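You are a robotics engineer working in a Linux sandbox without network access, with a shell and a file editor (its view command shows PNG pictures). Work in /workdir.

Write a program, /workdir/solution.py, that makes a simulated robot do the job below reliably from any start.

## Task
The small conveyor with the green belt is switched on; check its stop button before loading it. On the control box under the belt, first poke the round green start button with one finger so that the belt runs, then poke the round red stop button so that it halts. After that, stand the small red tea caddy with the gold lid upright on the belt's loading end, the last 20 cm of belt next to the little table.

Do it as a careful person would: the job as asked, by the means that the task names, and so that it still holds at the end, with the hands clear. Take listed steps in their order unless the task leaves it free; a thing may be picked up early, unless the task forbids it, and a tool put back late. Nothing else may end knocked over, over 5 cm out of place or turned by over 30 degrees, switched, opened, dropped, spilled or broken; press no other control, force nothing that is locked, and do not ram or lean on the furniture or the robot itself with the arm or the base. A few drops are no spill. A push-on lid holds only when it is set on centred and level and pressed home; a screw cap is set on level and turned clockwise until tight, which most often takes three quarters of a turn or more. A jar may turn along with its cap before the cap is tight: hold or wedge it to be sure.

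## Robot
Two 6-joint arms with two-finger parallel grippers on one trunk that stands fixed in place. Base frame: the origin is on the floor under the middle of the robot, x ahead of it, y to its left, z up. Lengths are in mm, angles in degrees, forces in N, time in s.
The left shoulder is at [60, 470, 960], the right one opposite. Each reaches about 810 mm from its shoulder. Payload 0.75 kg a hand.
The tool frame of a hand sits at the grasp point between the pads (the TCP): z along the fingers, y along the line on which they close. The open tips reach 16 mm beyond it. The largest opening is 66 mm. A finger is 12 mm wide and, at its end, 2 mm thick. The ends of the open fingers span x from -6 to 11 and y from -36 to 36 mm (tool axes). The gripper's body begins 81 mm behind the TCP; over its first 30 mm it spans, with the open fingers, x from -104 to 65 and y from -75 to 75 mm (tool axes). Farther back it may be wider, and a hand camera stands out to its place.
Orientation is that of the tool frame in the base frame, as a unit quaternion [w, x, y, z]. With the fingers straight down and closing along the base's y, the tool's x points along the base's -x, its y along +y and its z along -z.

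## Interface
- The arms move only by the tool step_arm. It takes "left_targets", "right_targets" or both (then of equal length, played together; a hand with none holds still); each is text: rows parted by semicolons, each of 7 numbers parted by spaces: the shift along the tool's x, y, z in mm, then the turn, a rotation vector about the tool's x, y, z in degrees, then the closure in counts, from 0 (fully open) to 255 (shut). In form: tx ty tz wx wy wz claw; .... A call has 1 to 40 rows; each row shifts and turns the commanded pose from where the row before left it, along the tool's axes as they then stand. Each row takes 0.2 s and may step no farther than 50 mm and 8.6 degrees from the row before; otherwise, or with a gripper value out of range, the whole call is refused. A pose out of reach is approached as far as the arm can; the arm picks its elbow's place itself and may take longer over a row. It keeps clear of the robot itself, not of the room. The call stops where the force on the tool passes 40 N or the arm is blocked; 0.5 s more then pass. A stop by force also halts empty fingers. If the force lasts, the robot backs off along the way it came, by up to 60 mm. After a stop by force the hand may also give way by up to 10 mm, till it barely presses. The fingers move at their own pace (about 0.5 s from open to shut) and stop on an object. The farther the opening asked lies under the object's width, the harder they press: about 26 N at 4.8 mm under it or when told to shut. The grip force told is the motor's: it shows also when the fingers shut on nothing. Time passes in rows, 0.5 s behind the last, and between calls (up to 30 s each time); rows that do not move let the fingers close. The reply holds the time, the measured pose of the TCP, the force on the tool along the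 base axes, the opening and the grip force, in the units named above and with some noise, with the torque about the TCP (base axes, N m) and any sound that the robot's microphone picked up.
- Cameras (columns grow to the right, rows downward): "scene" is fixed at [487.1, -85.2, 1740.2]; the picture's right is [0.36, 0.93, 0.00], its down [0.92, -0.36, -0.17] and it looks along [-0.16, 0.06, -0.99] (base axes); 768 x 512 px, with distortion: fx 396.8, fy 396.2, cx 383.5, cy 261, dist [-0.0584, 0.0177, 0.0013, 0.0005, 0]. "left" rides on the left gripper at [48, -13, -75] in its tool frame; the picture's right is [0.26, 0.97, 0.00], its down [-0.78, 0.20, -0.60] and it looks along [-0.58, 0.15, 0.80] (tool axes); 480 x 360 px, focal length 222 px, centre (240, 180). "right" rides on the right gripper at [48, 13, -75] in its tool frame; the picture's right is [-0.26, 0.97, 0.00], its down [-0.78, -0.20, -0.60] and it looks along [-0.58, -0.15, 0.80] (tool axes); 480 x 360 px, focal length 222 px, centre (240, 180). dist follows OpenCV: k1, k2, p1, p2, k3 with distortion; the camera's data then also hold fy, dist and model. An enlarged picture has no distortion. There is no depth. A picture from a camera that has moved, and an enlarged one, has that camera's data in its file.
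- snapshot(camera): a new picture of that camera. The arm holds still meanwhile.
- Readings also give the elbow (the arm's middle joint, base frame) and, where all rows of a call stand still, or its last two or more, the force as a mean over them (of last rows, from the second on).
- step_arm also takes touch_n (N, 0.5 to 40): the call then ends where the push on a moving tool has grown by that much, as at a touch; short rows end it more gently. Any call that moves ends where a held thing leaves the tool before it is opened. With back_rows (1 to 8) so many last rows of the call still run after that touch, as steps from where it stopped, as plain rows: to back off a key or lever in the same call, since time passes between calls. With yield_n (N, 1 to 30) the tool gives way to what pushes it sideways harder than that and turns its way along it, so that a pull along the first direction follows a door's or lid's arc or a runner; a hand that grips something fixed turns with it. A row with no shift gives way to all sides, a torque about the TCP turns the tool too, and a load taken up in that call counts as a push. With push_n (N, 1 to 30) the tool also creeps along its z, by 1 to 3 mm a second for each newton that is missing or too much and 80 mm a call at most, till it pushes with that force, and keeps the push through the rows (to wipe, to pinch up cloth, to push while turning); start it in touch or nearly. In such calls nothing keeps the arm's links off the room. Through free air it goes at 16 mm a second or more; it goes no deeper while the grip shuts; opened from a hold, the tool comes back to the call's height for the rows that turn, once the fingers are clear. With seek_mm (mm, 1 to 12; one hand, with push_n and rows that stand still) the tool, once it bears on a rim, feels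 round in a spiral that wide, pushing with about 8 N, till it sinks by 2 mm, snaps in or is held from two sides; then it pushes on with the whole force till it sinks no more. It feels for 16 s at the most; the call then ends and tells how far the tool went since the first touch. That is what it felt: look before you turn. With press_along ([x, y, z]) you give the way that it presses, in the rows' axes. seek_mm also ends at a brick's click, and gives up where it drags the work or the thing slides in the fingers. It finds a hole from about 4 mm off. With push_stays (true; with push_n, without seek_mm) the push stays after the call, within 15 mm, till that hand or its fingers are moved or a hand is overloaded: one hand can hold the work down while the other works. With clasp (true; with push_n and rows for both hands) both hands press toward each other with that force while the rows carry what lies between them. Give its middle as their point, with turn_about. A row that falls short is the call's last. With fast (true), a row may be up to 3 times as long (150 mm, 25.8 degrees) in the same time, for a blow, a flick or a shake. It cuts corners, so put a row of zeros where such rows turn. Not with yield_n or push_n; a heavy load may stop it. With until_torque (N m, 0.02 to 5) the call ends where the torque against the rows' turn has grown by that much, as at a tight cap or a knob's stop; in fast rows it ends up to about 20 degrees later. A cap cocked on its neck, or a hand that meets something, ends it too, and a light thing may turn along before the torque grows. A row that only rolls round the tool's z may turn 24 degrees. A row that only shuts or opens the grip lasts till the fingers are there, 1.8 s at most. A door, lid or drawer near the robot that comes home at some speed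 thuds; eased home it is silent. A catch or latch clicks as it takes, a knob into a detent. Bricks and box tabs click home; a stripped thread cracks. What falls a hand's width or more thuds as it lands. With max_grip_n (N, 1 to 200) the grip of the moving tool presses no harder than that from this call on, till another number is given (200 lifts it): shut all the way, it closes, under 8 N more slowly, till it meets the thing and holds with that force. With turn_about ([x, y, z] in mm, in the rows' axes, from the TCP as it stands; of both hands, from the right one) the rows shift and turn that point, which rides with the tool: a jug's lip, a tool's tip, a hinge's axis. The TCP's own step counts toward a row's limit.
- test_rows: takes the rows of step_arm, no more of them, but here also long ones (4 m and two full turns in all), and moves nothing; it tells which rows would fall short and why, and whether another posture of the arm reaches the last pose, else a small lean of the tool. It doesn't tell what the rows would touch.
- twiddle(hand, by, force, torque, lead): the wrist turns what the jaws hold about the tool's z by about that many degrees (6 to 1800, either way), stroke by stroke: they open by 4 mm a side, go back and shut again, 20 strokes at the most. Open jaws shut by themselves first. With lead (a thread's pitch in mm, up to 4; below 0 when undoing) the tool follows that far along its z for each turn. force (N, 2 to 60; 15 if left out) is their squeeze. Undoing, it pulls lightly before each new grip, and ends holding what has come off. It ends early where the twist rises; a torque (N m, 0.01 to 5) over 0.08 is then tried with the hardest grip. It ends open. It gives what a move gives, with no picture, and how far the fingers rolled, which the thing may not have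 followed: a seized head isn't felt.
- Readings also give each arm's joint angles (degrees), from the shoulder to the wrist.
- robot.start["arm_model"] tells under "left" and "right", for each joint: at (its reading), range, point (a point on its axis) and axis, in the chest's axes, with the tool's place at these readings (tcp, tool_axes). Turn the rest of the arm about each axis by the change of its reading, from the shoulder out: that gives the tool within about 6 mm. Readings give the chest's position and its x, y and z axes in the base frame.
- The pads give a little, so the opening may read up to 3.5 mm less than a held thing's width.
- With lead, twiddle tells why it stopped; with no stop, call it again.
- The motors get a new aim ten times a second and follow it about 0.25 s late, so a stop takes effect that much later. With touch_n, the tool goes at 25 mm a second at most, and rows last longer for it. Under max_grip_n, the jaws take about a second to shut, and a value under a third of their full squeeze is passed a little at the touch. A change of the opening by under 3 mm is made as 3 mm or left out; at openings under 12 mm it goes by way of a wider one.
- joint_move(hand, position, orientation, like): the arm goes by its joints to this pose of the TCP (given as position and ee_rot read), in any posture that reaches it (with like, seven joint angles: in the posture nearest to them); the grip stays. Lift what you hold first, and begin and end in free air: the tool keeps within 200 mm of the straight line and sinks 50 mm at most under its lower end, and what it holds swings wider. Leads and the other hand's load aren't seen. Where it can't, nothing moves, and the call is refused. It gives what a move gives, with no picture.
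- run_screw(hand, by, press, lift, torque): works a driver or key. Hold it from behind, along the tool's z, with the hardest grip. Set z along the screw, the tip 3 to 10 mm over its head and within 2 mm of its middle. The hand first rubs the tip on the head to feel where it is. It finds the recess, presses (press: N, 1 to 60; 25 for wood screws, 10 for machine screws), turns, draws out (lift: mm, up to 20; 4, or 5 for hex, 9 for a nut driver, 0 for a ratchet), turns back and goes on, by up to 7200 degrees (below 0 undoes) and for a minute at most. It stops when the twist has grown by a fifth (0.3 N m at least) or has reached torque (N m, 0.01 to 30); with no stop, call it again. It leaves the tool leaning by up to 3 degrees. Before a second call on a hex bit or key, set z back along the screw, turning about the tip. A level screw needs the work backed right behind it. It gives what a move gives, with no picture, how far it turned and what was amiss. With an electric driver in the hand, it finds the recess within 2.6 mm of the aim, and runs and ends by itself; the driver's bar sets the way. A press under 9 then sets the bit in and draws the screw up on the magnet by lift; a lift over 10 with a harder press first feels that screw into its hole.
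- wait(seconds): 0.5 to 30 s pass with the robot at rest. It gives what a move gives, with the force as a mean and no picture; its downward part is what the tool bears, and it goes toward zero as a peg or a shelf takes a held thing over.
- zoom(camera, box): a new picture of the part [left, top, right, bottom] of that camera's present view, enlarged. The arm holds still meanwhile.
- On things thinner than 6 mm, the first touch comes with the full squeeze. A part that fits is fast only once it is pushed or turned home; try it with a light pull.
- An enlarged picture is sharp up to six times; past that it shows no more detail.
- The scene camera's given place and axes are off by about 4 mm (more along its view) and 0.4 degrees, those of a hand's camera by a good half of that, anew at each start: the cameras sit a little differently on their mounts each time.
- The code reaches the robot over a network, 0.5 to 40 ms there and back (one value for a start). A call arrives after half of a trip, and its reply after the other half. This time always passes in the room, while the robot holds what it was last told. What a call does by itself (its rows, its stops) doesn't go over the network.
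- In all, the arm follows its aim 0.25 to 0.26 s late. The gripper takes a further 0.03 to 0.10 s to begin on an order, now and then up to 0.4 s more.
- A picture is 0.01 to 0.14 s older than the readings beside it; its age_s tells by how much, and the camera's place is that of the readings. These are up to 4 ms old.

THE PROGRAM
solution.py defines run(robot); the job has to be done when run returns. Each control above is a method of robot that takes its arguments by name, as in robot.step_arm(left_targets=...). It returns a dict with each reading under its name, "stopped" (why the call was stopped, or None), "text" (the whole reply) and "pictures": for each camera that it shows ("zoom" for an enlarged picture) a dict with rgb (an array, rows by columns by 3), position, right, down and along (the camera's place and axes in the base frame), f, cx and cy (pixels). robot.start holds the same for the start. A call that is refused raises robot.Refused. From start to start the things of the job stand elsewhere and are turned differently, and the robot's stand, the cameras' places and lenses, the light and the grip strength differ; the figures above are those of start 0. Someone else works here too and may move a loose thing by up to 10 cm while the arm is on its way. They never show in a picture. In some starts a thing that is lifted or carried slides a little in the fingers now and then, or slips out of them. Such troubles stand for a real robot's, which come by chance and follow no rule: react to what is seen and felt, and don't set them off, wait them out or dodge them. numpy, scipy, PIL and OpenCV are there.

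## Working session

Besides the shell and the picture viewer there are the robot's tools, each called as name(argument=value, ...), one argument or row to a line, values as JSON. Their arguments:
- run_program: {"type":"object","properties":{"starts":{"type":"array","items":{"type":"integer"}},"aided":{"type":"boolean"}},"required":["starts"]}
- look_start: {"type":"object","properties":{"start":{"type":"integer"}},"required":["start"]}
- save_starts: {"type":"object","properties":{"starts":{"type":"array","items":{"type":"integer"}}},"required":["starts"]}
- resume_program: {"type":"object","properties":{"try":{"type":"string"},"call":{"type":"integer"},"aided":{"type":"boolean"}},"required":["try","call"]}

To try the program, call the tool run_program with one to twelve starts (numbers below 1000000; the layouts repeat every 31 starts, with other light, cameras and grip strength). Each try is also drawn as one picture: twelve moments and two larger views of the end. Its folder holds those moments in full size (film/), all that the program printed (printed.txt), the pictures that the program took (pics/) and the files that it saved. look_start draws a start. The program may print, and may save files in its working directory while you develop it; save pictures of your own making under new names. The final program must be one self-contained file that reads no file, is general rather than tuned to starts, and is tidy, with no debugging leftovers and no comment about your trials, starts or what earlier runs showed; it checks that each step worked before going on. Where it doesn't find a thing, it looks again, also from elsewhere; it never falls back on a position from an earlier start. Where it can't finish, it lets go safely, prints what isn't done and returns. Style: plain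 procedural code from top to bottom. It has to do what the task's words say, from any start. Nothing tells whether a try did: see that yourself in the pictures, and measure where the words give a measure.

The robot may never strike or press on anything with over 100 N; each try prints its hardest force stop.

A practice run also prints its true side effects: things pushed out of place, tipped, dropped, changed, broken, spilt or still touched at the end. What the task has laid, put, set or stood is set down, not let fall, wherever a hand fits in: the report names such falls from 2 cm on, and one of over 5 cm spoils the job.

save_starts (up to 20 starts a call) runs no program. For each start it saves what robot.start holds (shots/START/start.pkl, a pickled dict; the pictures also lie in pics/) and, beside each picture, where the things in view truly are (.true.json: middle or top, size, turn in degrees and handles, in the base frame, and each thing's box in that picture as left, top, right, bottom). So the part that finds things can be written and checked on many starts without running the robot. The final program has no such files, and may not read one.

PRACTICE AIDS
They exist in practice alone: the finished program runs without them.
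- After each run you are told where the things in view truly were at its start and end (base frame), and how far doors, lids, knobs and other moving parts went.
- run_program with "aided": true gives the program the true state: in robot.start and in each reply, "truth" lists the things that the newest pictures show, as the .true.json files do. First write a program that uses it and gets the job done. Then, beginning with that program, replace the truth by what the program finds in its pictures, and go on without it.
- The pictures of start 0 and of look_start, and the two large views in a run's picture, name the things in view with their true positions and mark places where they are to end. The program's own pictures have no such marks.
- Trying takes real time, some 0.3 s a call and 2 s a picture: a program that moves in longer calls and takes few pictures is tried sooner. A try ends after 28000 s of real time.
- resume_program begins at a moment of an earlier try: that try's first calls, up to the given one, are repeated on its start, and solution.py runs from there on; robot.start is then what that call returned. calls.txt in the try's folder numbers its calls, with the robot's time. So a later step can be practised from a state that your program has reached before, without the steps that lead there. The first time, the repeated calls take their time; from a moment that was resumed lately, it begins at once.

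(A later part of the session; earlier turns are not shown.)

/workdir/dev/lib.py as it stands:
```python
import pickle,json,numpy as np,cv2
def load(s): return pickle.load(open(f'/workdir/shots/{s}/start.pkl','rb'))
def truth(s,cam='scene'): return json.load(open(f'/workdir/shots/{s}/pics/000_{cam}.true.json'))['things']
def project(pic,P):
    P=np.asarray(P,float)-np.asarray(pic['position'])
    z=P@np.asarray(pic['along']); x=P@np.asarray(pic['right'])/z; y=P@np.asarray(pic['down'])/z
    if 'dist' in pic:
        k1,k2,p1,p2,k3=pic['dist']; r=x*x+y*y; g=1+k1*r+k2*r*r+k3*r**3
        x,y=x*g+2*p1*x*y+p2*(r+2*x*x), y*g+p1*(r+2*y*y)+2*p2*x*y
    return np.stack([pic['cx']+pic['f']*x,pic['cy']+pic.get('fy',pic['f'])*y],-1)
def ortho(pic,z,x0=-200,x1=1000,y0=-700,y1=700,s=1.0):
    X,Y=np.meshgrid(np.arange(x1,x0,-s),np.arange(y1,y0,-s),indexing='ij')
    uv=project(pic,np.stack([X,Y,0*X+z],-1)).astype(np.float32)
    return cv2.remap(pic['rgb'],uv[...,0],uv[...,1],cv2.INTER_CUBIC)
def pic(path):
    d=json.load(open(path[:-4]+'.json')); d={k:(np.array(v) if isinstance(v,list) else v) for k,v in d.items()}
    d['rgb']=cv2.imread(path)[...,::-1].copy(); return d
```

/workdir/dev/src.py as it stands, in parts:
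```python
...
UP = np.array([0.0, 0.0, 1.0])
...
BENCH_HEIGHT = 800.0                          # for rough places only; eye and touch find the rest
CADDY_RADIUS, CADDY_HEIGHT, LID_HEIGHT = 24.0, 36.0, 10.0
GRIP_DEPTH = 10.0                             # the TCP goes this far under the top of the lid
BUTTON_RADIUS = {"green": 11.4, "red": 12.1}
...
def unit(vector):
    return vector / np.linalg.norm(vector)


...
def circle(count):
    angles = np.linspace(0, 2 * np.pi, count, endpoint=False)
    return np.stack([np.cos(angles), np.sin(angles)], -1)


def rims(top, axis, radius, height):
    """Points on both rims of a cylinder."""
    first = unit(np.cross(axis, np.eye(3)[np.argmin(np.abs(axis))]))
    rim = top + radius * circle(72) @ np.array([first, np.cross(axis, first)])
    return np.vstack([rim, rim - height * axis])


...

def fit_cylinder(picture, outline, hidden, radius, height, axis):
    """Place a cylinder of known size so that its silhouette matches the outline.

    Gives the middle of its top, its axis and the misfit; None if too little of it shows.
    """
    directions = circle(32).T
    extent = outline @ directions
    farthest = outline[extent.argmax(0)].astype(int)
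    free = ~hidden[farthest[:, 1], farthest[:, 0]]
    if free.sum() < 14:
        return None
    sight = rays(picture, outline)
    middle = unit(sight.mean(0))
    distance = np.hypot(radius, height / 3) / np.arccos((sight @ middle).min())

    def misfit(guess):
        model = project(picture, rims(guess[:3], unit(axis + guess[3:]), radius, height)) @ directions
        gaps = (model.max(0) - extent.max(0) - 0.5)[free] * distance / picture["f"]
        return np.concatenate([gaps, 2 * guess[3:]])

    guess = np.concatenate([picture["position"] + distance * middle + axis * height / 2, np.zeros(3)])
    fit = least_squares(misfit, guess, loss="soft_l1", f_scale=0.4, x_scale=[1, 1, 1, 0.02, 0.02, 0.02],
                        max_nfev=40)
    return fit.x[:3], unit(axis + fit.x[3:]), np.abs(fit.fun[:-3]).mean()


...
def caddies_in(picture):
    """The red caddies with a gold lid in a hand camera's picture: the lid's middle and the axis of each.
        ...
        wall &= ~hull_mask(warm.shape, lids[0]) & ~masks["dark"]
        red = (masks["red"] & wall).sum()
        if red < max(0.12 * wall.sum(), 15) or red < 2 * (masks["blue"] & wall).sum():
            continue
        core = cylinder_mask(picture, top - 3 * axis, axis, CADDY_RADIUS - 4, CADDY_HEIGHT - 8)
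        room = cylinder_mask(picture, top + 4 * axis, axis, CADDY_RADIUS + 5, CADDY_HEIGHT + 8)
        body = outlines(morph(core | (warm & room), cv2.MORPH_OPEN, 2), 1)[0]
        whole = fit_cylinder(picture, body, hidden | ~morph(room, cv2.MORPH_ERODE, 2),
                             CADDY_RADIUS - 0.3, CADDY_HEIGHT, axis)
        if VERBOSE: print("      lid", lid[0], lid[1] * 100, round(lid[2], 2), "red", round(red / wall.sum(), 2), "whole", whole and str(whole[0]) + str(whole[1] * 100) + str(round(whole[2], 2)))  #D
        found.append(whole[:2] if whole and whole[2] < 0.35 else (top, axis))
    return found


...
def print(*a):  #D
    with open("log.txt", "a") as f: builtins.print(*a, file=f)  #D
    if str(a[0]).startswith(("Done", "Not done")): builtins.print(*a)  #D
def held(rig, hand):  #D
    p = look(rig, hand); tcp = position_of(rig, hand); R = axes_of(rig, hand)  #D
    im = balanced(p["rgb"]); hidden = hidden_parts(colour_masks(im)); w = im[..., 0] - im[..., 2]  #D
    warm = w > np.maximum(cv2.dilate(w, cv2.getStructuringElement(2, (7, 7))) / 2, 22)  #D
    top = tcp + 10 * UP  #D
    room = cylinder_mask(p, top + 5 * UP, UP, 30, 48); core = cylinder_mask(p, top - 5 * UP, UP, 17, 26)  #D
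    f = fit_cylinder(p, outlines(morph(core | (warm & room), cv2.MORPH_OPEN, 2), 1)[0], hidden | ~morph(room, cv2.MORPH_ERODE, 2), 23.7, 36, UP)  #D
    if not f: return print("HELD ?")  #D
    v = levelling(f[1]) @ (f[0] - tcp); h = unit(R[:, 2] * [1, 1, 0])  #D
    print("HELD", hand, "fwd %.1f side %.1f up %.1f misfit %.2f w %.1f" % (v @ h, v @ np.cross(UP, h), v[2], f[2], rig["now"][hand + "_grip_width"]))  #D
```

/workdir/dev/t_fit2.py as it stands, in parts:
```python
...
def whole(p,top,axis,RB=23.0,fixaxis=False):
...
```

```bash
cd /workdir && cat > dev/t_fit4.py <<'E'
import sys,glob; sys.path.insert(0,'/workdir/dev')
from lib import pic; import src; from src import *
import builtins; print=builtins.print
src.VERBOSE=False
from t_fit2 import whole
D=circle(32).T; data=[]
for run in glob.glob('runs/011_*'):
    for hand in('right','left'):
        for f in sorted(glob.glob(run+f'/pics/*{hand}.png'))[-6:-2]:
            p=pic(f); F=caddies_in(p)
            if not F: continue
            t,a,e,o,M,n=whole(p,*F[0])
            if e<0.16 and n==32: data.append((p,t,a,(o@D).max(0),hand))
print(len(data))
for RB in(22,22.5,23,23.3,23.6,24):
  out=[]
  for H in(35,36,37):
    c=0
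    for p,t,a,ext,hand in data:
        d=np.linalg.norm(t-p['position'])
        def f(g):
            ax=unit(a+g[3:]); return np.r_[((project(p,np.vstack([rims(g[:3],ax,24,10),rims(g[:3],ax,RB,H)]))@D).max(0)-ext-0.5)*d/p['f'],0.01*g[3:]]
        c+=least_squares(f,np.r_[t,0,0,0],x_scale=[1,1,1,.02,.02,.02]).cost
    out.append(c/len(data))
  print(RB,[round(x,3) for x in out])
E
python3 dev/t_fit4.py
```

```text
41
22 [np.float64(1.466), np.float64(1.321), np.float64(1.358)]
22.5 [np.float64(0.784), np.float64(0.713), np.float64(0.819)]
23 [np.float64(0.408), np.float64(0.405), np.float64(0.568)]
23.3 [np.float64(0.325), np.float64(0.355), np.float64(0.547)]
23.6 [np.float64(0.341), np.float64(0.402), np.float64(0.615)]
24 [np.float64(0.516), np.float64(0.604), np.float64(0.84)]
```

```bash
cd /workdir && python3 - <<'E'
s=open('dev/src.py').read()
s=s.replace('''def rims(top, axis, radius, height):
    """Points on both rims of a cylinder."""
    first = unit(np.cross(axis, np.eye(3)[np.argmin(np.abs(axis))]))
    rim = top + radius * circle(72) @ np.array([first, np.cross(axis, first)])
    return np.vstack([rim, rim - height * axis])''','''def rims(top, axis, radius, height, taper=0.0):
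    """Points on both rims of a cylinder whose foot is narrower by the taper."""
    first = unit(np.cross(axis, np.eye(3)[np.argmin(np.abs(axis))]))
    rim = circle(72) @ np.array([first, np.cross(axis, first)])
    return top + np.vstack([radius * rim, (radius - taper) * rim - height * axis])''')
s=s.replace("def fit_cylinder(picture, outline, hidden, radius, height, axis):","def fit_cylinder(picture, outline, hidden, radius, height, axis, taper=0.0):")
s=s.replace("unit(axis + guess[3:]), radius, height)) @ directions","unit(axis + guess[3:]), radius, height, taper)) @ directions")
s=s.replace("CADDY_RADIUS - 0.3, CADDY_HEIGHT, axis)","CADDY_RADIUS, CADDY_HEIGHT, axis, LID_OVERHANG)")
s=s.replace("CADDY_RADIUS, CADDY_HEIGHT, LID_HEIGHT = 24.0, 36.0, 10.0\n","CADDY_RADIUS, CADDY_HEIGHT = 24.0, 36.0\nLID_HEIGHT, LID_OVERHANG = 10.0, 0.7\n")
s=s.replace("23.7, 36, UP)  #D","24, 36, UP, 0.7)  #D")
open('dev/src.py','w').write(s)
E
cp dev/src.py solution.py; cat > dev/sum.sh <<'E'
#!/bin/bash
# usage: sum.sh RUN [pattern]
for d in runs/$1_start*; do echo "== $d"; grep -hE "${2:-^(plan|HOVER|HELD|REFUSED|caddy at|Done|Not done)|stopped}" $d/log.txt | sed 's/\[.stops so far[^]]*\]//; s/  */ /g' | cut -c1-${3:-170}; done
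E
chmod +x dev/sum.sh
```

```text
(no output)
```

run_program(
  starts=[7,10,15,19,20,21,25,41,81,27],
  aided=true,
)

```text
start 7: the program ran to its end; ended at 210 s after 217 calls; force stops 0; side effects: none; picture: runs/012_start7/film.png
truly, at the start (base frame, mm): date coder start button middle [418.0, -200.0, 708.0], slid to -0.0 (shut 0.0, open 5.0); date coder stop button middle [418.0, -250.0, 708.0], slid to -0.0 (shut 0.0, open 5.0); small tea caddy middle [565.0, 171.0, 818.0], turned -114.0 degrees; date coder infeed top [620.0, -170.0, 800.0], turned -90.0 degrees; date coder power switch middle [413.0, -130.0, 700.0], turned to 90.0 degrees (shut 0.0, open 90.0); ink cartridge middle [430.0, -710.0, 832.0], turned -90.0 degrees; small tea caddy middle [491.0, 300.0, 818.0], turned 90.0 degrees; packed tea box middle [680.0, 160.0, 830.0], turned -177.0 degrees
truly, at the end (base frame, mm): date coder start button middle [418.0, -200.0, 708.0], slid to -0.0 (shut 0.0, open 5.0); date coder stop button middle [418.0, -250.0, 708.0], slid to -0.0 (shut 0.0, open 5.0); small tea caddy middle [587.0, -134.0, 818.0], turned -177.0 degrees; date coder infeed top [620.0, -170.0, 800.0], turned -90.0 degrees; ink cartridge middle [430.0, -710.0, 832.0], turned -90.0 degrees; small tea caddy middle [491.0, 300.0, 818.0], turned 90.0 degrees; packed tea box middle [680.0, 505.0, 830.0], turned 177.0 degrees
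truly, parts that move: date coder start button slides from 0 (shut) to 5 (open) mm: -0 at the start, -0 to 5 on the way, -0 at the end; date coder stop button slides from 0 (shut) to 5 (open) mm: -0 at the start, -0 to 5 on the way, -0 at the end; date coder power switch turns from 0 (shut) to 90 (open) degrees: 90 at the start, 90 to 90 on the way, 90 at the end
Done: the belt ran and stopped, and the red caddy stands on its loading end.

start 10: the program ran to its end; ended at 94 s after 101 calls; force stops 0; side effects: none; picture: runs/012_start10/film.png
truly, at the start (base frame, mm): date coder start button middle [418.0, -200.0, 708.0], slid to -0.0 (shut 0.0, open 5.0); date coder stop button middle [418.0, -250.0, 708.0], slid to -0.0 (shut 0.0, open 5.0); small tea caddy middle [394.0, 112.0, 818.0], turned 173.0 degrees; date coder infeed top [620.0, -170.0, 800.0], turned -90.0 degrees; date coder power switch middle [413.0, -130.0, 700.0], turned to 90.0 degrees (shut 0.0, open 90.0); small tea caddy middle [344.0, 300.0, 818.0], turned 90.0 degrees; ink cartridge middle [430.0, -710.0, 832.0], turned -90.0 degrees
truly, at the end (base frame, mm): date coder start button middle [418.0, -200.0, 708.0], slid to -0.0 (shut 0.0, open 5.0); date coder stop button middle [418.0, -250.0, 708.0], slid to -0.0 (shut 0.0, open 5.0); small tea caddy middle [637.0, -127.0, 818.0], turned 142.0 degrees; date coder infeed top [620.0, -170.0, 800.0], turned -90.0 degrees; small tea caddy middle [344.0, 300.0, 818.0], turned 90.0 degrees; ink cartridge middle [430.0, -710.0, 832.0], turned -90.0 degrees; packed tea box middle [680.0, 505.0, 830.0], turned 177.0 degrees
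truly, parts that move: date coder start button slides from 0 (shut) to 5 (open) mm: -0 at the start, -0 to 4.9 on the way, -0 at the end; date coder stop button slides from 0 (shut) to 5 (open) mm: -0 at the start, -0 to 5 on the way, -0 at the end; date coder power switch turns from 0 (shut) to 90 (open) degrees: 90 at the start, 90 to 90 on the way, 90 at the end
Done: the belt ran and stopped, and the red caddy stands on its loading end.

start 15: the program ran to its end; ended at 172 s after 173 calls; force stops 0; side effects: none; picture: runs/012_start15/film.png
truly, at the start (base frame, mm): date coder start button middle [468.0, -150.0, 708.0], slid to -0.0 (shut 0.0, open 5.0); date coder stop button middle [468.0, -200.0, 708.0], slid to -0.0 (shut 0.0, open 5.0); small tea caddy middle [374.0, 173.0, 818.0], turned -86.0 degrees; date coder infeed top [670.0, -120.0, 800.0], turned -90.0 degrees; date coder power switch middle [463.0, -80.0, 700.0], turned to 90.0 degrees (shut 0.0, open 90.0); small tea caddy middle [490.0, 385.0, 818.0], turned 90.0 degrees; packed tea box middle [730.0, 210.0, 830.0], turned -177.0 degrees
truly, at the end (base frame, mm): date coder start button middle [468.0, -150.0, 708.0], slid to -0.0 (shut 0.0, open 5.0); date coder stop button middle [468.0, -200.0, 708.0], slid to -0.0 (shut 0.0, open 5.0); small tea caddy middle [642.0, -90.0, 818.0], turned -133.0 degrees; date coder infeed top [670.0, -120.0, 800.0], turned -90.0 degrees; ink cartridge middle [480.0, -660.0, 832.0], turned -90.0 degrees; small tea caddy middle [490.0, 385.0, 818.0], turned 90.0 degrees
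truly, parts that move: date coder start button slides from 0 (shut) to 5 (open) mm: -0 at the start, -0 to 5 on the way, -0 at the end; date coder stop button slides from 0 (shut) to 5 (open) mm: -0 at the start, -0 to 5 on the way, -0 at the end; date coder power switch turns from 0 (shut) to 90 (open) degrees: 90 at the start, 90 to 90 on the way, 90 at the end
Done: the belt ran and stopped, and the red caddy stands on its loading end.

start 19: the program ran to its end; ended at 146 s after 156 calls; force stops 0; side effects: none; picture: runs/012_start19/film.png
truly, at the start (base frame, mm): date coder start button middle [468.0, -150.0, 708.0], slid to -0.0 (shut 0.0, open 5.0); date coder stop button middle [468.0, -200.0, 708.0], slid to -0.0 (shut 0.0, open 5.0); small tea caddy middle [366.0, 261.0, 818.0], turned 62.0 degrees; date coder infeed top [670.0, -120.0, 800.0], turned -90.0 degrees; small tea caddy middle [382.0, 350.0, 818.0], turned 90.0 degrees; date coder power switch middle [463.0, -80.0, 700.0], turned to 90.0 degrees (shut 0.0, open 90.0)
truly, at the end (base frame, mm): date coder start button middle [468.0, -150.0, 708.0], slid to -0.0 (shut 0.0, open 5.0); date coder stop button middle [468.0, -200.0, 708.0], slid to -0.0 (shut 0.0, open 5.0); small tea caddy middle [639.0, -78.0, 818.0], turned 33.0 degrees; date coder infeed top [670.0, -120.0, 800.0], turned -90.0 degrees; small tea caddy middle [382.0, 350.0, 818.0], turned 90.0 degrees; ink cartridge middle [480.0, -660.0, 832.0], turned -90.0 degrees
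truly, parts that move: date coder start button slides from 0 (shut) to 5 (open) mm: -0 at the start, -0 to 4.4 on the way, -0 at the end; date coder stop button slides from 0 (shut) to 5 (open) mm: -0 at the start, -0 to 5 on the way, -0 at the end; date coder power switch turns from 0 (shut) to 90 (open) degrees: 90 at the start, 90 to 90 on the way, 90 at the end
Done: the belt ran and stopped, and the red caddy stands on its loading end.

start 20: the program ran to its end; ended at 153 s after 149 calls; force stops 0; side effects: none; picture: runs/012_start20/film.png
truly, at the start (base frame, mm): date coder start button middle [468.0, -150.0, 708.0], slid to -0.0 (shut 0.0, open 5.0); date coder stop button middle [468.0, -200.0, 708.0], slid to -0.0 (shut 0.0, open 5.0); small tea caddy middle [624.0, 160.0, 818.0], turned 95.0 degrees; date coder infeed top [670.0, -120.0, 800.0], turned -90.0 degrees; date coder power switch middle [463.0, -80.0, 700.0], turned to 90.0 degrees (shut 0.0, open 90.0); small tea caddy middle [548.0, 350.0, 818.0], turned 90.0 degrees; ink cartridge middle [480.0, -660.0, 832.0], turned -90.0 degrees
truly, at the end (base frame, mm): date coder start button middle [468.0, -150.0, 708.0], slid to -0.0 (shut 0.0, open 5.0); date coder stop button middle [468.0, -200.0, 708.0], slid to -0.0 (shut 0.0, open 5.0); small tea caddy middle [642.0, -88.0, 818.0], turned 52.0 degrees; date coder infeed top [670.0, -120.0, 800.0], turned -90.0 degrees; ink cartridge middle [480.0, -660.0, 832.0], turned -90.0 degrees
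truly, parts that move: date coder start button slides from 0 (shut) to 5 (open) mm: -0 at the start, -0 to 5 on the way, -0 at the end; date coder stop button slides from 0 (shut) to 5 (open) mm: -0 at the start, -0 to 5 on the way, -0 at the end; date coder power switch turns from 0 (shut) to 90 (open) degrees: 90 at the start, 90 to 90 on the way, 90 at the end
Done: the belt ran and stopped, and the red caddy stands on its loading end.

start 21: the program ran to its end; ended at 134 s after 144 calls; force stops 0; side effects: none; picture: runs/012_start21/film.png
truly, at the start (base frame, mm): date coder start button middle [418.0, -150.0, 708.0], slid to -0.0 (shut 0.0, open 5.0); date coder stop button middle [418.0, -200.0, 708.0], slid to -0.0 (shut 0.0, open 5.0); small tea caddy middle [384.0, 329.0, 818.0], turned 80.0 degrees; date coder infeed top [620.0, -120.0, 800.0], turned -90.0 degrees; date coder power switch middle [413.0, -80.0, 700.0], turned to 90.0 degrees (shut 0.0, open 90.0); packed tea box middle [680.0, 210.0, 830.0], turned -177.0 degrees; small tea caddy middle [440.0, 413.0, 818.0], turned 90.0 degrees; packed tea box middle [680.0, 325.0, 830.0], turned -180.0 degrees
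truly, at the end (base frame, mm): date coder start button middle [418.0, -150.0, 708.0], slid to -0.0 (shut 0.0, open 5.0); date coder stop button middle [418.0, -200.0, 708.0], slid to -0.0 (shut 0.0, open 5.0); small tea caddy middle [634.0, -100.0, 818.0], turned 25.0 degrees; date coder infeed top [620.0, -120.0, 800.0], turned -90.0 degrees; small tea caddy middle [440.0, 413.0, 818.0], turned 90.0 degrees; ink cartridge middle [430.0, -660.0, 832.0], turned -90.0 degrees; packed tea box middle [680.0, 555.0, 830.0], turned 177.0 degrees; packed tea box middle [680.0, 440.0, 830.0], turned -177.0 degrees
truly, parts that move: date coder start button slides from 0 (shut) to 5 (open) mm: -0 at the start, -0 to 4.6 on the way, -0 at the end; date coder stop button slides from 0 (shut) to 5 (open) mm: -0 at the start, -0 to 5 on the way, -0 at the end; date coder power switch turns from 0 (shut) to 90 (open) degrees: 90 at the start, 90 to 90 on the way, 90 at the end
Done: the belt ran and stopped, and the red caddy stands on its loading end.

start 25: the program ran to its end; ended at 140 s after 152 calls; force stops 0; side effects: none; picture: runs/012_start25/film.png
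truly, at the start (base frame, mm): date coder start button middle [418.0, -200.0, 708.0], slid to -0.0 (shut 0.0, open 5.0); date coder stop button middle [418.0, -250.0, 708.0], slid to -0.0 (shut 0.0, open 5.0); small tea caddy middle [377.0, 359.0, 818.0], turned 3.0 degrees; date coder infeed top [620.0, -170.0, 800.0], turned -90.0 degrees; ink cartridge middle [430.0, -710.0, 832.0], turned -90.0 degrees; date coder power switch middle [413.0, -130.0, 700.0], turned to 90.0 degrees (shut 0.0, open 90.0)
truly, at the end (base frame, mm): date coder start button middle [418.0, -200.0, 708.0], slid to -0.0 (shut 0.0, open 5.0); date coder stop button middle [418.0, -250.0, 708.0], slid to -0.0 (shut 0.0, open 5.0); small tea caddy middle [593.0, -135.0, 818.0], turned -71.0 degrees; date coder infeed top [620.0, -170.0, 800.0], turned -90.0 degrees; small tea caddy middle [440.0, 403.0, 818.0], turned 90.0 degrees; ink cartridge middle [430.0, -710.0, 832.0], turned -90.0 degrees; packed tea box middle [680.0, 505.0, 830.0], turned 177.0 degrees
truly, parts that move: date coder start button slides from 0 (shut) to 5 (open) mm: -0 at the start, -0 to 5 on the way, -0 at the end; date coder stop button slides from 0 (shut) to 5 (open) mm: -0 at the start, -0 to 4.3 on the way, -0 at the end; date coder power switch turns from 0 (shut) to 90 (open) degrees: 90 at the start, 90 to 90 on the way, 90 at the end
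Done: the belt ran and stopped, and the red caddy stands on its loading end.

start 41: the program ran to its end; ended at 94 s after 99 calls; force stops 0; side effects: none; picture: runs/012_start41/film.png
truly, at the start (base frame, mm): date coder start button middle [418.0, -200.0, 708.0], slid to -0.0 (shut 0.0, open 5.0); date coder stop button middle [418.0, -250.0, 708.0], slid to -0.0 (shut 0.0, open 5.0); small tea caddy middle [394.0, 112.0, 818.0], turned 173.0 degrees; date coder infeed top [620.0, -170.0, 800.0], turned -90.0 degrees; small tea caddy middle [344.0, 300.0, 818.0], turned 90.0 degrees; date coder power switch middle [413.0, -130.0, 700.0], turned to 90.0 degrees (shut 0.0, open 90.0); packed tea box middle [680.0, 160.0, 830.0], turned -177.0 degrees; ink cartridge middle [430.0, -710.0, 832.0], turned -90.0 degrees; packed tea box middle [680.0, 275.0, 830.0], turned -180.0 degrees
truly, at the end (base frame, mm): date coder start button middle [418.0, -200.0, 708.0], slid to -0.0 (shut 0.0, open 5.0); date coder stop button middle [418.0, -250.0, 708.0], slid to -0.0 (shut 0.0, open 5.0); small tea caddy middle [638.0, -126.0, 818.0], turned 142.0 degrees; date coder infeed top [620.0, -170.0, 800.0], turned -90.0 degrees; small tea caddy middle [344.0, 300.0, 818.0], turned 90.0 degrees; ink cartridge middle [430.0, -710.0, 832.0], turned -90.0 degrees; packed tea box middle [680.0, 505.0, 830.0], turned 177.0 degrees
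truly, parts that move: date coder start button slides from 0 (shut) to 5 (open) mm: -0 at the start, -0 to 5 on the way, -0 at the end; date coder stop button slides from 0 (shut) to 5 (open) mm: -0 at the start, -0 to 5 on the way, -0 at the end; date coder power switch turns from 0 (shut) to 90 (open) degrees: 90 at the start, 90 to 90 on the way, 90 at the end
Done: the belt ran and stopped, and the red caddy stands on its loading end.

start 81: the program ran to its end; ended at 212 s after 221 calls; force stops 0; side effects: none; picture: runs/012_start81/film.png
truly, at the start (base frame, mm): date coder start button middle [468.0, -150.0, 708.0], slid to -0.0 (shut 0.0, open 5.0); date coder stop button middle [468.0, -200.0, 708.0], slid to -0.0 (shut 0.0, open 5.0); small tea caddy middle [366.0, 261.0, 818.0], turned 62.0 degrees; date coder infeed top [670.0, -120.0, 800.0], turned -90.0 degrees; small tea caddy middle [382.0, 350.0, 818.0], turned 90.0 degrees; date coder power switch middle [463.0, -80.0, 700.0], turned to 90.0 degrees (shut 0.0, open 90.0); ink cartridge middle [480.0, -660.0, 832.0], turned -90.0 degrees
truly, at the end (base frame, mm): date coder start button middle [468.0, -150.0, 708.0], slid to -0.0 (shut 0.0, open 5.0); date coder stop button middle [468.0, -200.0, 708.0], slid to -0.0 (shut 0.0, open 5.0); small tea caddy middle [663.0, -90.0, 818.0], turned 19.0 degrees; date coder infeed top [670.0, -120.0, 800.0], turned -90.0 degrees; small tea caddy middle [382.0, 350.0, 818.0], turned 90.0 degrees; ink cartridge middle [480.0, -660.0, 832.0], turned -90.0 degrees
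truly, parts that move: date coder start button slides from 0 (shut) to 5 (open) mm: -0 at the start, -0 to 5 on the way, -0 at the end; date coder stop button slides from 0 (shut) to 5 (open) mm: -0 at the start, -0 to 5 on the way, -0 at the end; date coder power switch turns from 0 (shut) to 90 (open) degrees: 90 at the start, 90 to 90 on the way, 90 at the end
Done: the belt ran and stopped, and the red caddy stands on its loading end.

start 27: the program ran to its end; ended at 98 s after 100 calls; force stops 0; side effects: none; picture: runs/012_start27/film.png
truly, at the start (base frame, mm): date coder start button middle [418.0, -200.0, 708.0], slid to -0.0 (shut 0.0, open 5.0); date coder stop button middle [418.0, -250.0, 708.0], slid to -0.0 (shut 0.0, open 5.0); small tea caddy middle [407.0, 92.0, 818.0], turned -100.0 degrees; date coder infeed top [620.0, -170.0, 800.0], turned -90.0 degrees; small tea caddy middle [405.0, 300.0, 818.0], turned 90.0 degrees; date coder power switch middle [413.0, -130.0, 700.0], turned to 90.0 degrees (shut 0.0, open 90.0)
truly, at the end (base frame, mm): date coder start button middle [418.0, -200.0, 708.0], slid to -0.0 (shut 0.0, open 5.0); date coder stop button middle [418.0, -250.0, 708.0], slid to -0.0 (shut 0.0, open 5.0); small tea caddy middle [632.0, -137.0, 818.0], turned -133.0 degrees; date coder infeed top [620.0, -170.0, 800.0], turned -90.0 degrees; ink cartridge middle [430.0, -710.0, 832.0], turned -90.0 degrees; small tea caddy middle [405.0, 300.0, 818.0], turned 90.0 degrees; packed tea box middle [680.0, 505.0, 830.0], turned 177.0 degrees
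truly, parts that move: date coder start button slides from 0 (shut) to 5 (open) mm: -0 at the start, -0 to 5 on the way, -0 at the end; date coder stop button slides from 0 (shut) to 5 (open) mm: -0 at the start, -0 to 5 on the way, -0 at the end; date coder power switch turns from 0 (shut) to 90 (open) degrees: 90 at the start, 90 to 90 on the way, 90 at the end
solution.py:273: RuntimeWarning: overflow encountered in multiply
  return CELL * cv2.distanceTransform((~mask).astype(np.uint8), cv2.DIST_L2, 5)
Done: the belt ran and stopped, and the red caddy stands on its loading end.
```

```bash
cd /workdir; diff dev/src.py solution.py && echo same; dev/sum.sh 012 '^(plan|HOVER|HELD|REFUSED|Done|Not done)|stopped' 150
```

```text
same
== runs/012_start10
plan right [390.4 114.1 836. ] to [ 627. -138. 836.] lift 40 swivel 0 pitch 48 wrist 537
HOVER off [14. -6.8 -1.2]
HELD right fwd -0.9 side -3.1 up 10.7 misfit 0.08 w 45.1
Done: the belt ran and stopped, and the red caddy stands on its loading end.
== runs/012_start15
plan right [366. 169. 836.] to [662. -97.8 836. ] lift 40 swivel 0 pitch 40 wrist 555
HOVER off [ 4. 7.3 -5. ]
plan left [461. 195. 836.] to [376. 138. 836.] lift 25 swivel 0 pitch 76 wrist 442
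HOVER off [-4.2 8.7 -0.2]
HELD left fwd 0.7 side -0.3 up 12.0 misfit 0.17 w 46.2
plan right [383.6 131.4 836. ] to [632.3 -98. 836. ] lift 40 swivel 0 pitch 44 wrist 539
HOVER off [ 3.4 7.6 -3.9]
HELD right fwd -0.4 side -0.8 up 10.5 misfit 0.09 w 45.2
Done: the belt ran and stopped, and the red caddy stands on its loading end.
== runs/012_start19
plan left [369.6 258. 836. ] to [388. 142. 836.] lift 25 swivel 0 pitch 76 wrist 332
HOVER off [-10.4 3.2 -1.3]
plan left [416.2 213.4 836. ] to [388. 142. 836.] lift 25 swivel 0 pitch 76 wrist 395
HOVER off [-10.2 1.8 -1.6]
HELD left fwd 4.5 side -1.0 up 13.2 misfit 0.09 w 46.2
plan right [398. 135.8 836. ] to [641. -90. 836.] lift 40 swivel 0 pitch 40 wrist 541
HOVER off [ 8.6 -2.1 -2.8]
HELD right fwd -0.3 side 1.7 up 12.1 misfit 0.08 w 45.3
Done: the belt ran and stopped, and the red caddy stands on its loading end.
== runs/012_start20
plan left [628.3 157.7 836. ] to [392. 140. 836.] lift 25 swivel 0 pitch 56 wrist 538
HOVER off [ 3. 11.7 -3.9]
HELD left fwd -2.2 side -0.2 up 9.3 misfit 0.08 w 46.0
plan right [405.3 135.8 836. ] to [648. -96. 836.] lift 40 swivel 0 pitch 40 wrist 544
HOVER off [ -4.1 6. -15.7]
HELD right fwd -1.1 side 0.2 up 11.2 misfit 0.08 w 45.0
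Done: the belt ran and stopped, and the red caddy stands on its loading end.
== runs/012_start21
plan left [381. 328. 836.] to [328. 142. 836.] lift 25 swivel 0 pitch 76 wrist 309
HOVER off [-1.4 -2.6 -5.3]
HELD left fwd 3.0 side 0.1 up 11.1 misfit 0.06 w 45.6
plan right [340.6 144.6 836. ] to [623. -96. 836.] lift 40 swivel 0 pitch 46 wrist 537
HOVER off [ 9.5 -3.2 -9. ]
HELD right fwd -1.0 side 2.5 up 12.9 misfit 0.13 w 45.6
Done: the belt ran and stopped, and the red caddy stands on its loading end.
== runs/012_start25
plan left [374. 350.5 836. ] to [326. 86. 836.] lift 25 swivel 0 pitch 76 wrist 294
HOVER off [-0.9 8. -5.2]
plan left [337. 403. 836.] to [326. 86. 836.] lift 25 swivel 0 pitch 76 wrist 244
HOVER off [-6.1 8.1 -5.6]
HELD left fwd 2.9 side -0.7 up 12.8 misfit 0.06 w 45.5
plan right [333.9 85.1 836. ] to [ 590. -152. 836.] lift 40 swivel 0 pitch 64 wrist 533
HOVER off [-1.6 9.5 -4.4]
HELD right fwd -0.8 side -0.7 up 10.1 misfit 0.06 w 45.5
Done: the belt ran and stopped, and the red caddy stands on its loading end.
== runs/012_start27
plan right [409. 88. 836.] to [ 632. -148. 836.] lift 40 swivel 0 pitch 52 wrist 536
HOVER off [-6.2 9. 0.7]
HELD right fwd -1.3 side -2.1 up 11.9 misfit 0.05 w 45.6
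Done: the belt ran and stopped, and the red caddy stands on its loading end.
== runs/012_start41
plan right [387. 106. 836.] to [ 624.8 -145.9 836. ] lift 40 swivel 0 pitch 50 wrist 534
HOVER off [19.2 4.5 -2.3]
HELD right fwd -2.2 side -2.4 up 10.9 misfit 0.07 w 44.1
Done: the belt ran and stopped, and the red caddy stands on its loading end.
== runs/012_start7
plan left [564. 166. 836.] to [338. 86. 836.] lift 25 swivel 0 pitch 74 wrist 537
HOVER off [-0.4 6.5 -3.5]
HELD left fwd -1.2 side 2.5 up 11.8 misfit 0.73 w 46.4
plan right [356. 80. 836.] to [ 596. -146.6 836. ] lift 40 swivel 0 pitch 62 wrist 532
HOVER off [-5.9 5.6 -2.8]
plan left [433. 115. 836.] to [338. 86. 836.] lift 25 swivel 0 pitch 76 wrist 470
HOVER off [-3.7 8.1 -3.3]
HELD left fwd -1.6 side 1.3 up 11.1 misfit 0.18 w 46.4
plan right [351. 77.6 836. ] to [ 586.4 -148. 836. ] lift 40 swivel 0 pitch 64 wrist 534
HOVER off [-2.7 8.7 -2.3]
HELD right fwd -2.4 side -1.4 up 11.2 misfit 0.09 w 46.4
Done: the belt ran and stopped, and the red caddy stands on its loading end.
== runs/012_start81
plan left [364. 260. 836.] to [382. 140. 836.] lift 25 swivel -15 pitch 76 wrist 329
HOVER off [ 0.6 2.3 -5.7]
HELD left fwd -0.1 side 2.3 up 13.3 misfit 0.08 w 45.8
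plan right [392.7 135.4 836. ] to [646.3 -97.5 836. ] lift 40 swivel 0 pitch 40 wrist 538
HOVER off [14.7 -9. -3.1]
plan left [444.5 173. 836. ] to [382. 140. 836.] lift 25 swivel 0 pitch 76 wrist 442
HOVER off [ 0.7 0.7 -6.6]
HELD left fwd 4.8 side 1.9 up 16.0 misfit 0.09 w 46.3
plan right [392.8 137.2 836. ] to [645. -98. 836.] lift 40 swivel 0 pitch 40 wrist 539
HOVER off [13.9 -8.6 -2.2]
t=152.4 r d=[ 0. 0. 32.8] p=[402.5 128.9 869.9] F=[ 1.7 3.8 -0.6] w=0.0 q=[ 59 48 0 63 14 21 -11] stopped in row 3 (right hand): the held thing left t
HELD ?
plan right [394.3 145.1 836. ] to [656.1 -97.5 836. ] lift 40 swivel 0 pitch 40 wrist 547
HOVER off [13.4 -9. -0.1]
HELD right fwd -0.5 side -1.2 up 12.3 misfit 0.13 w 45.2
Done: the belt ran and stopped, and the red caddy stands on its loading end.
```

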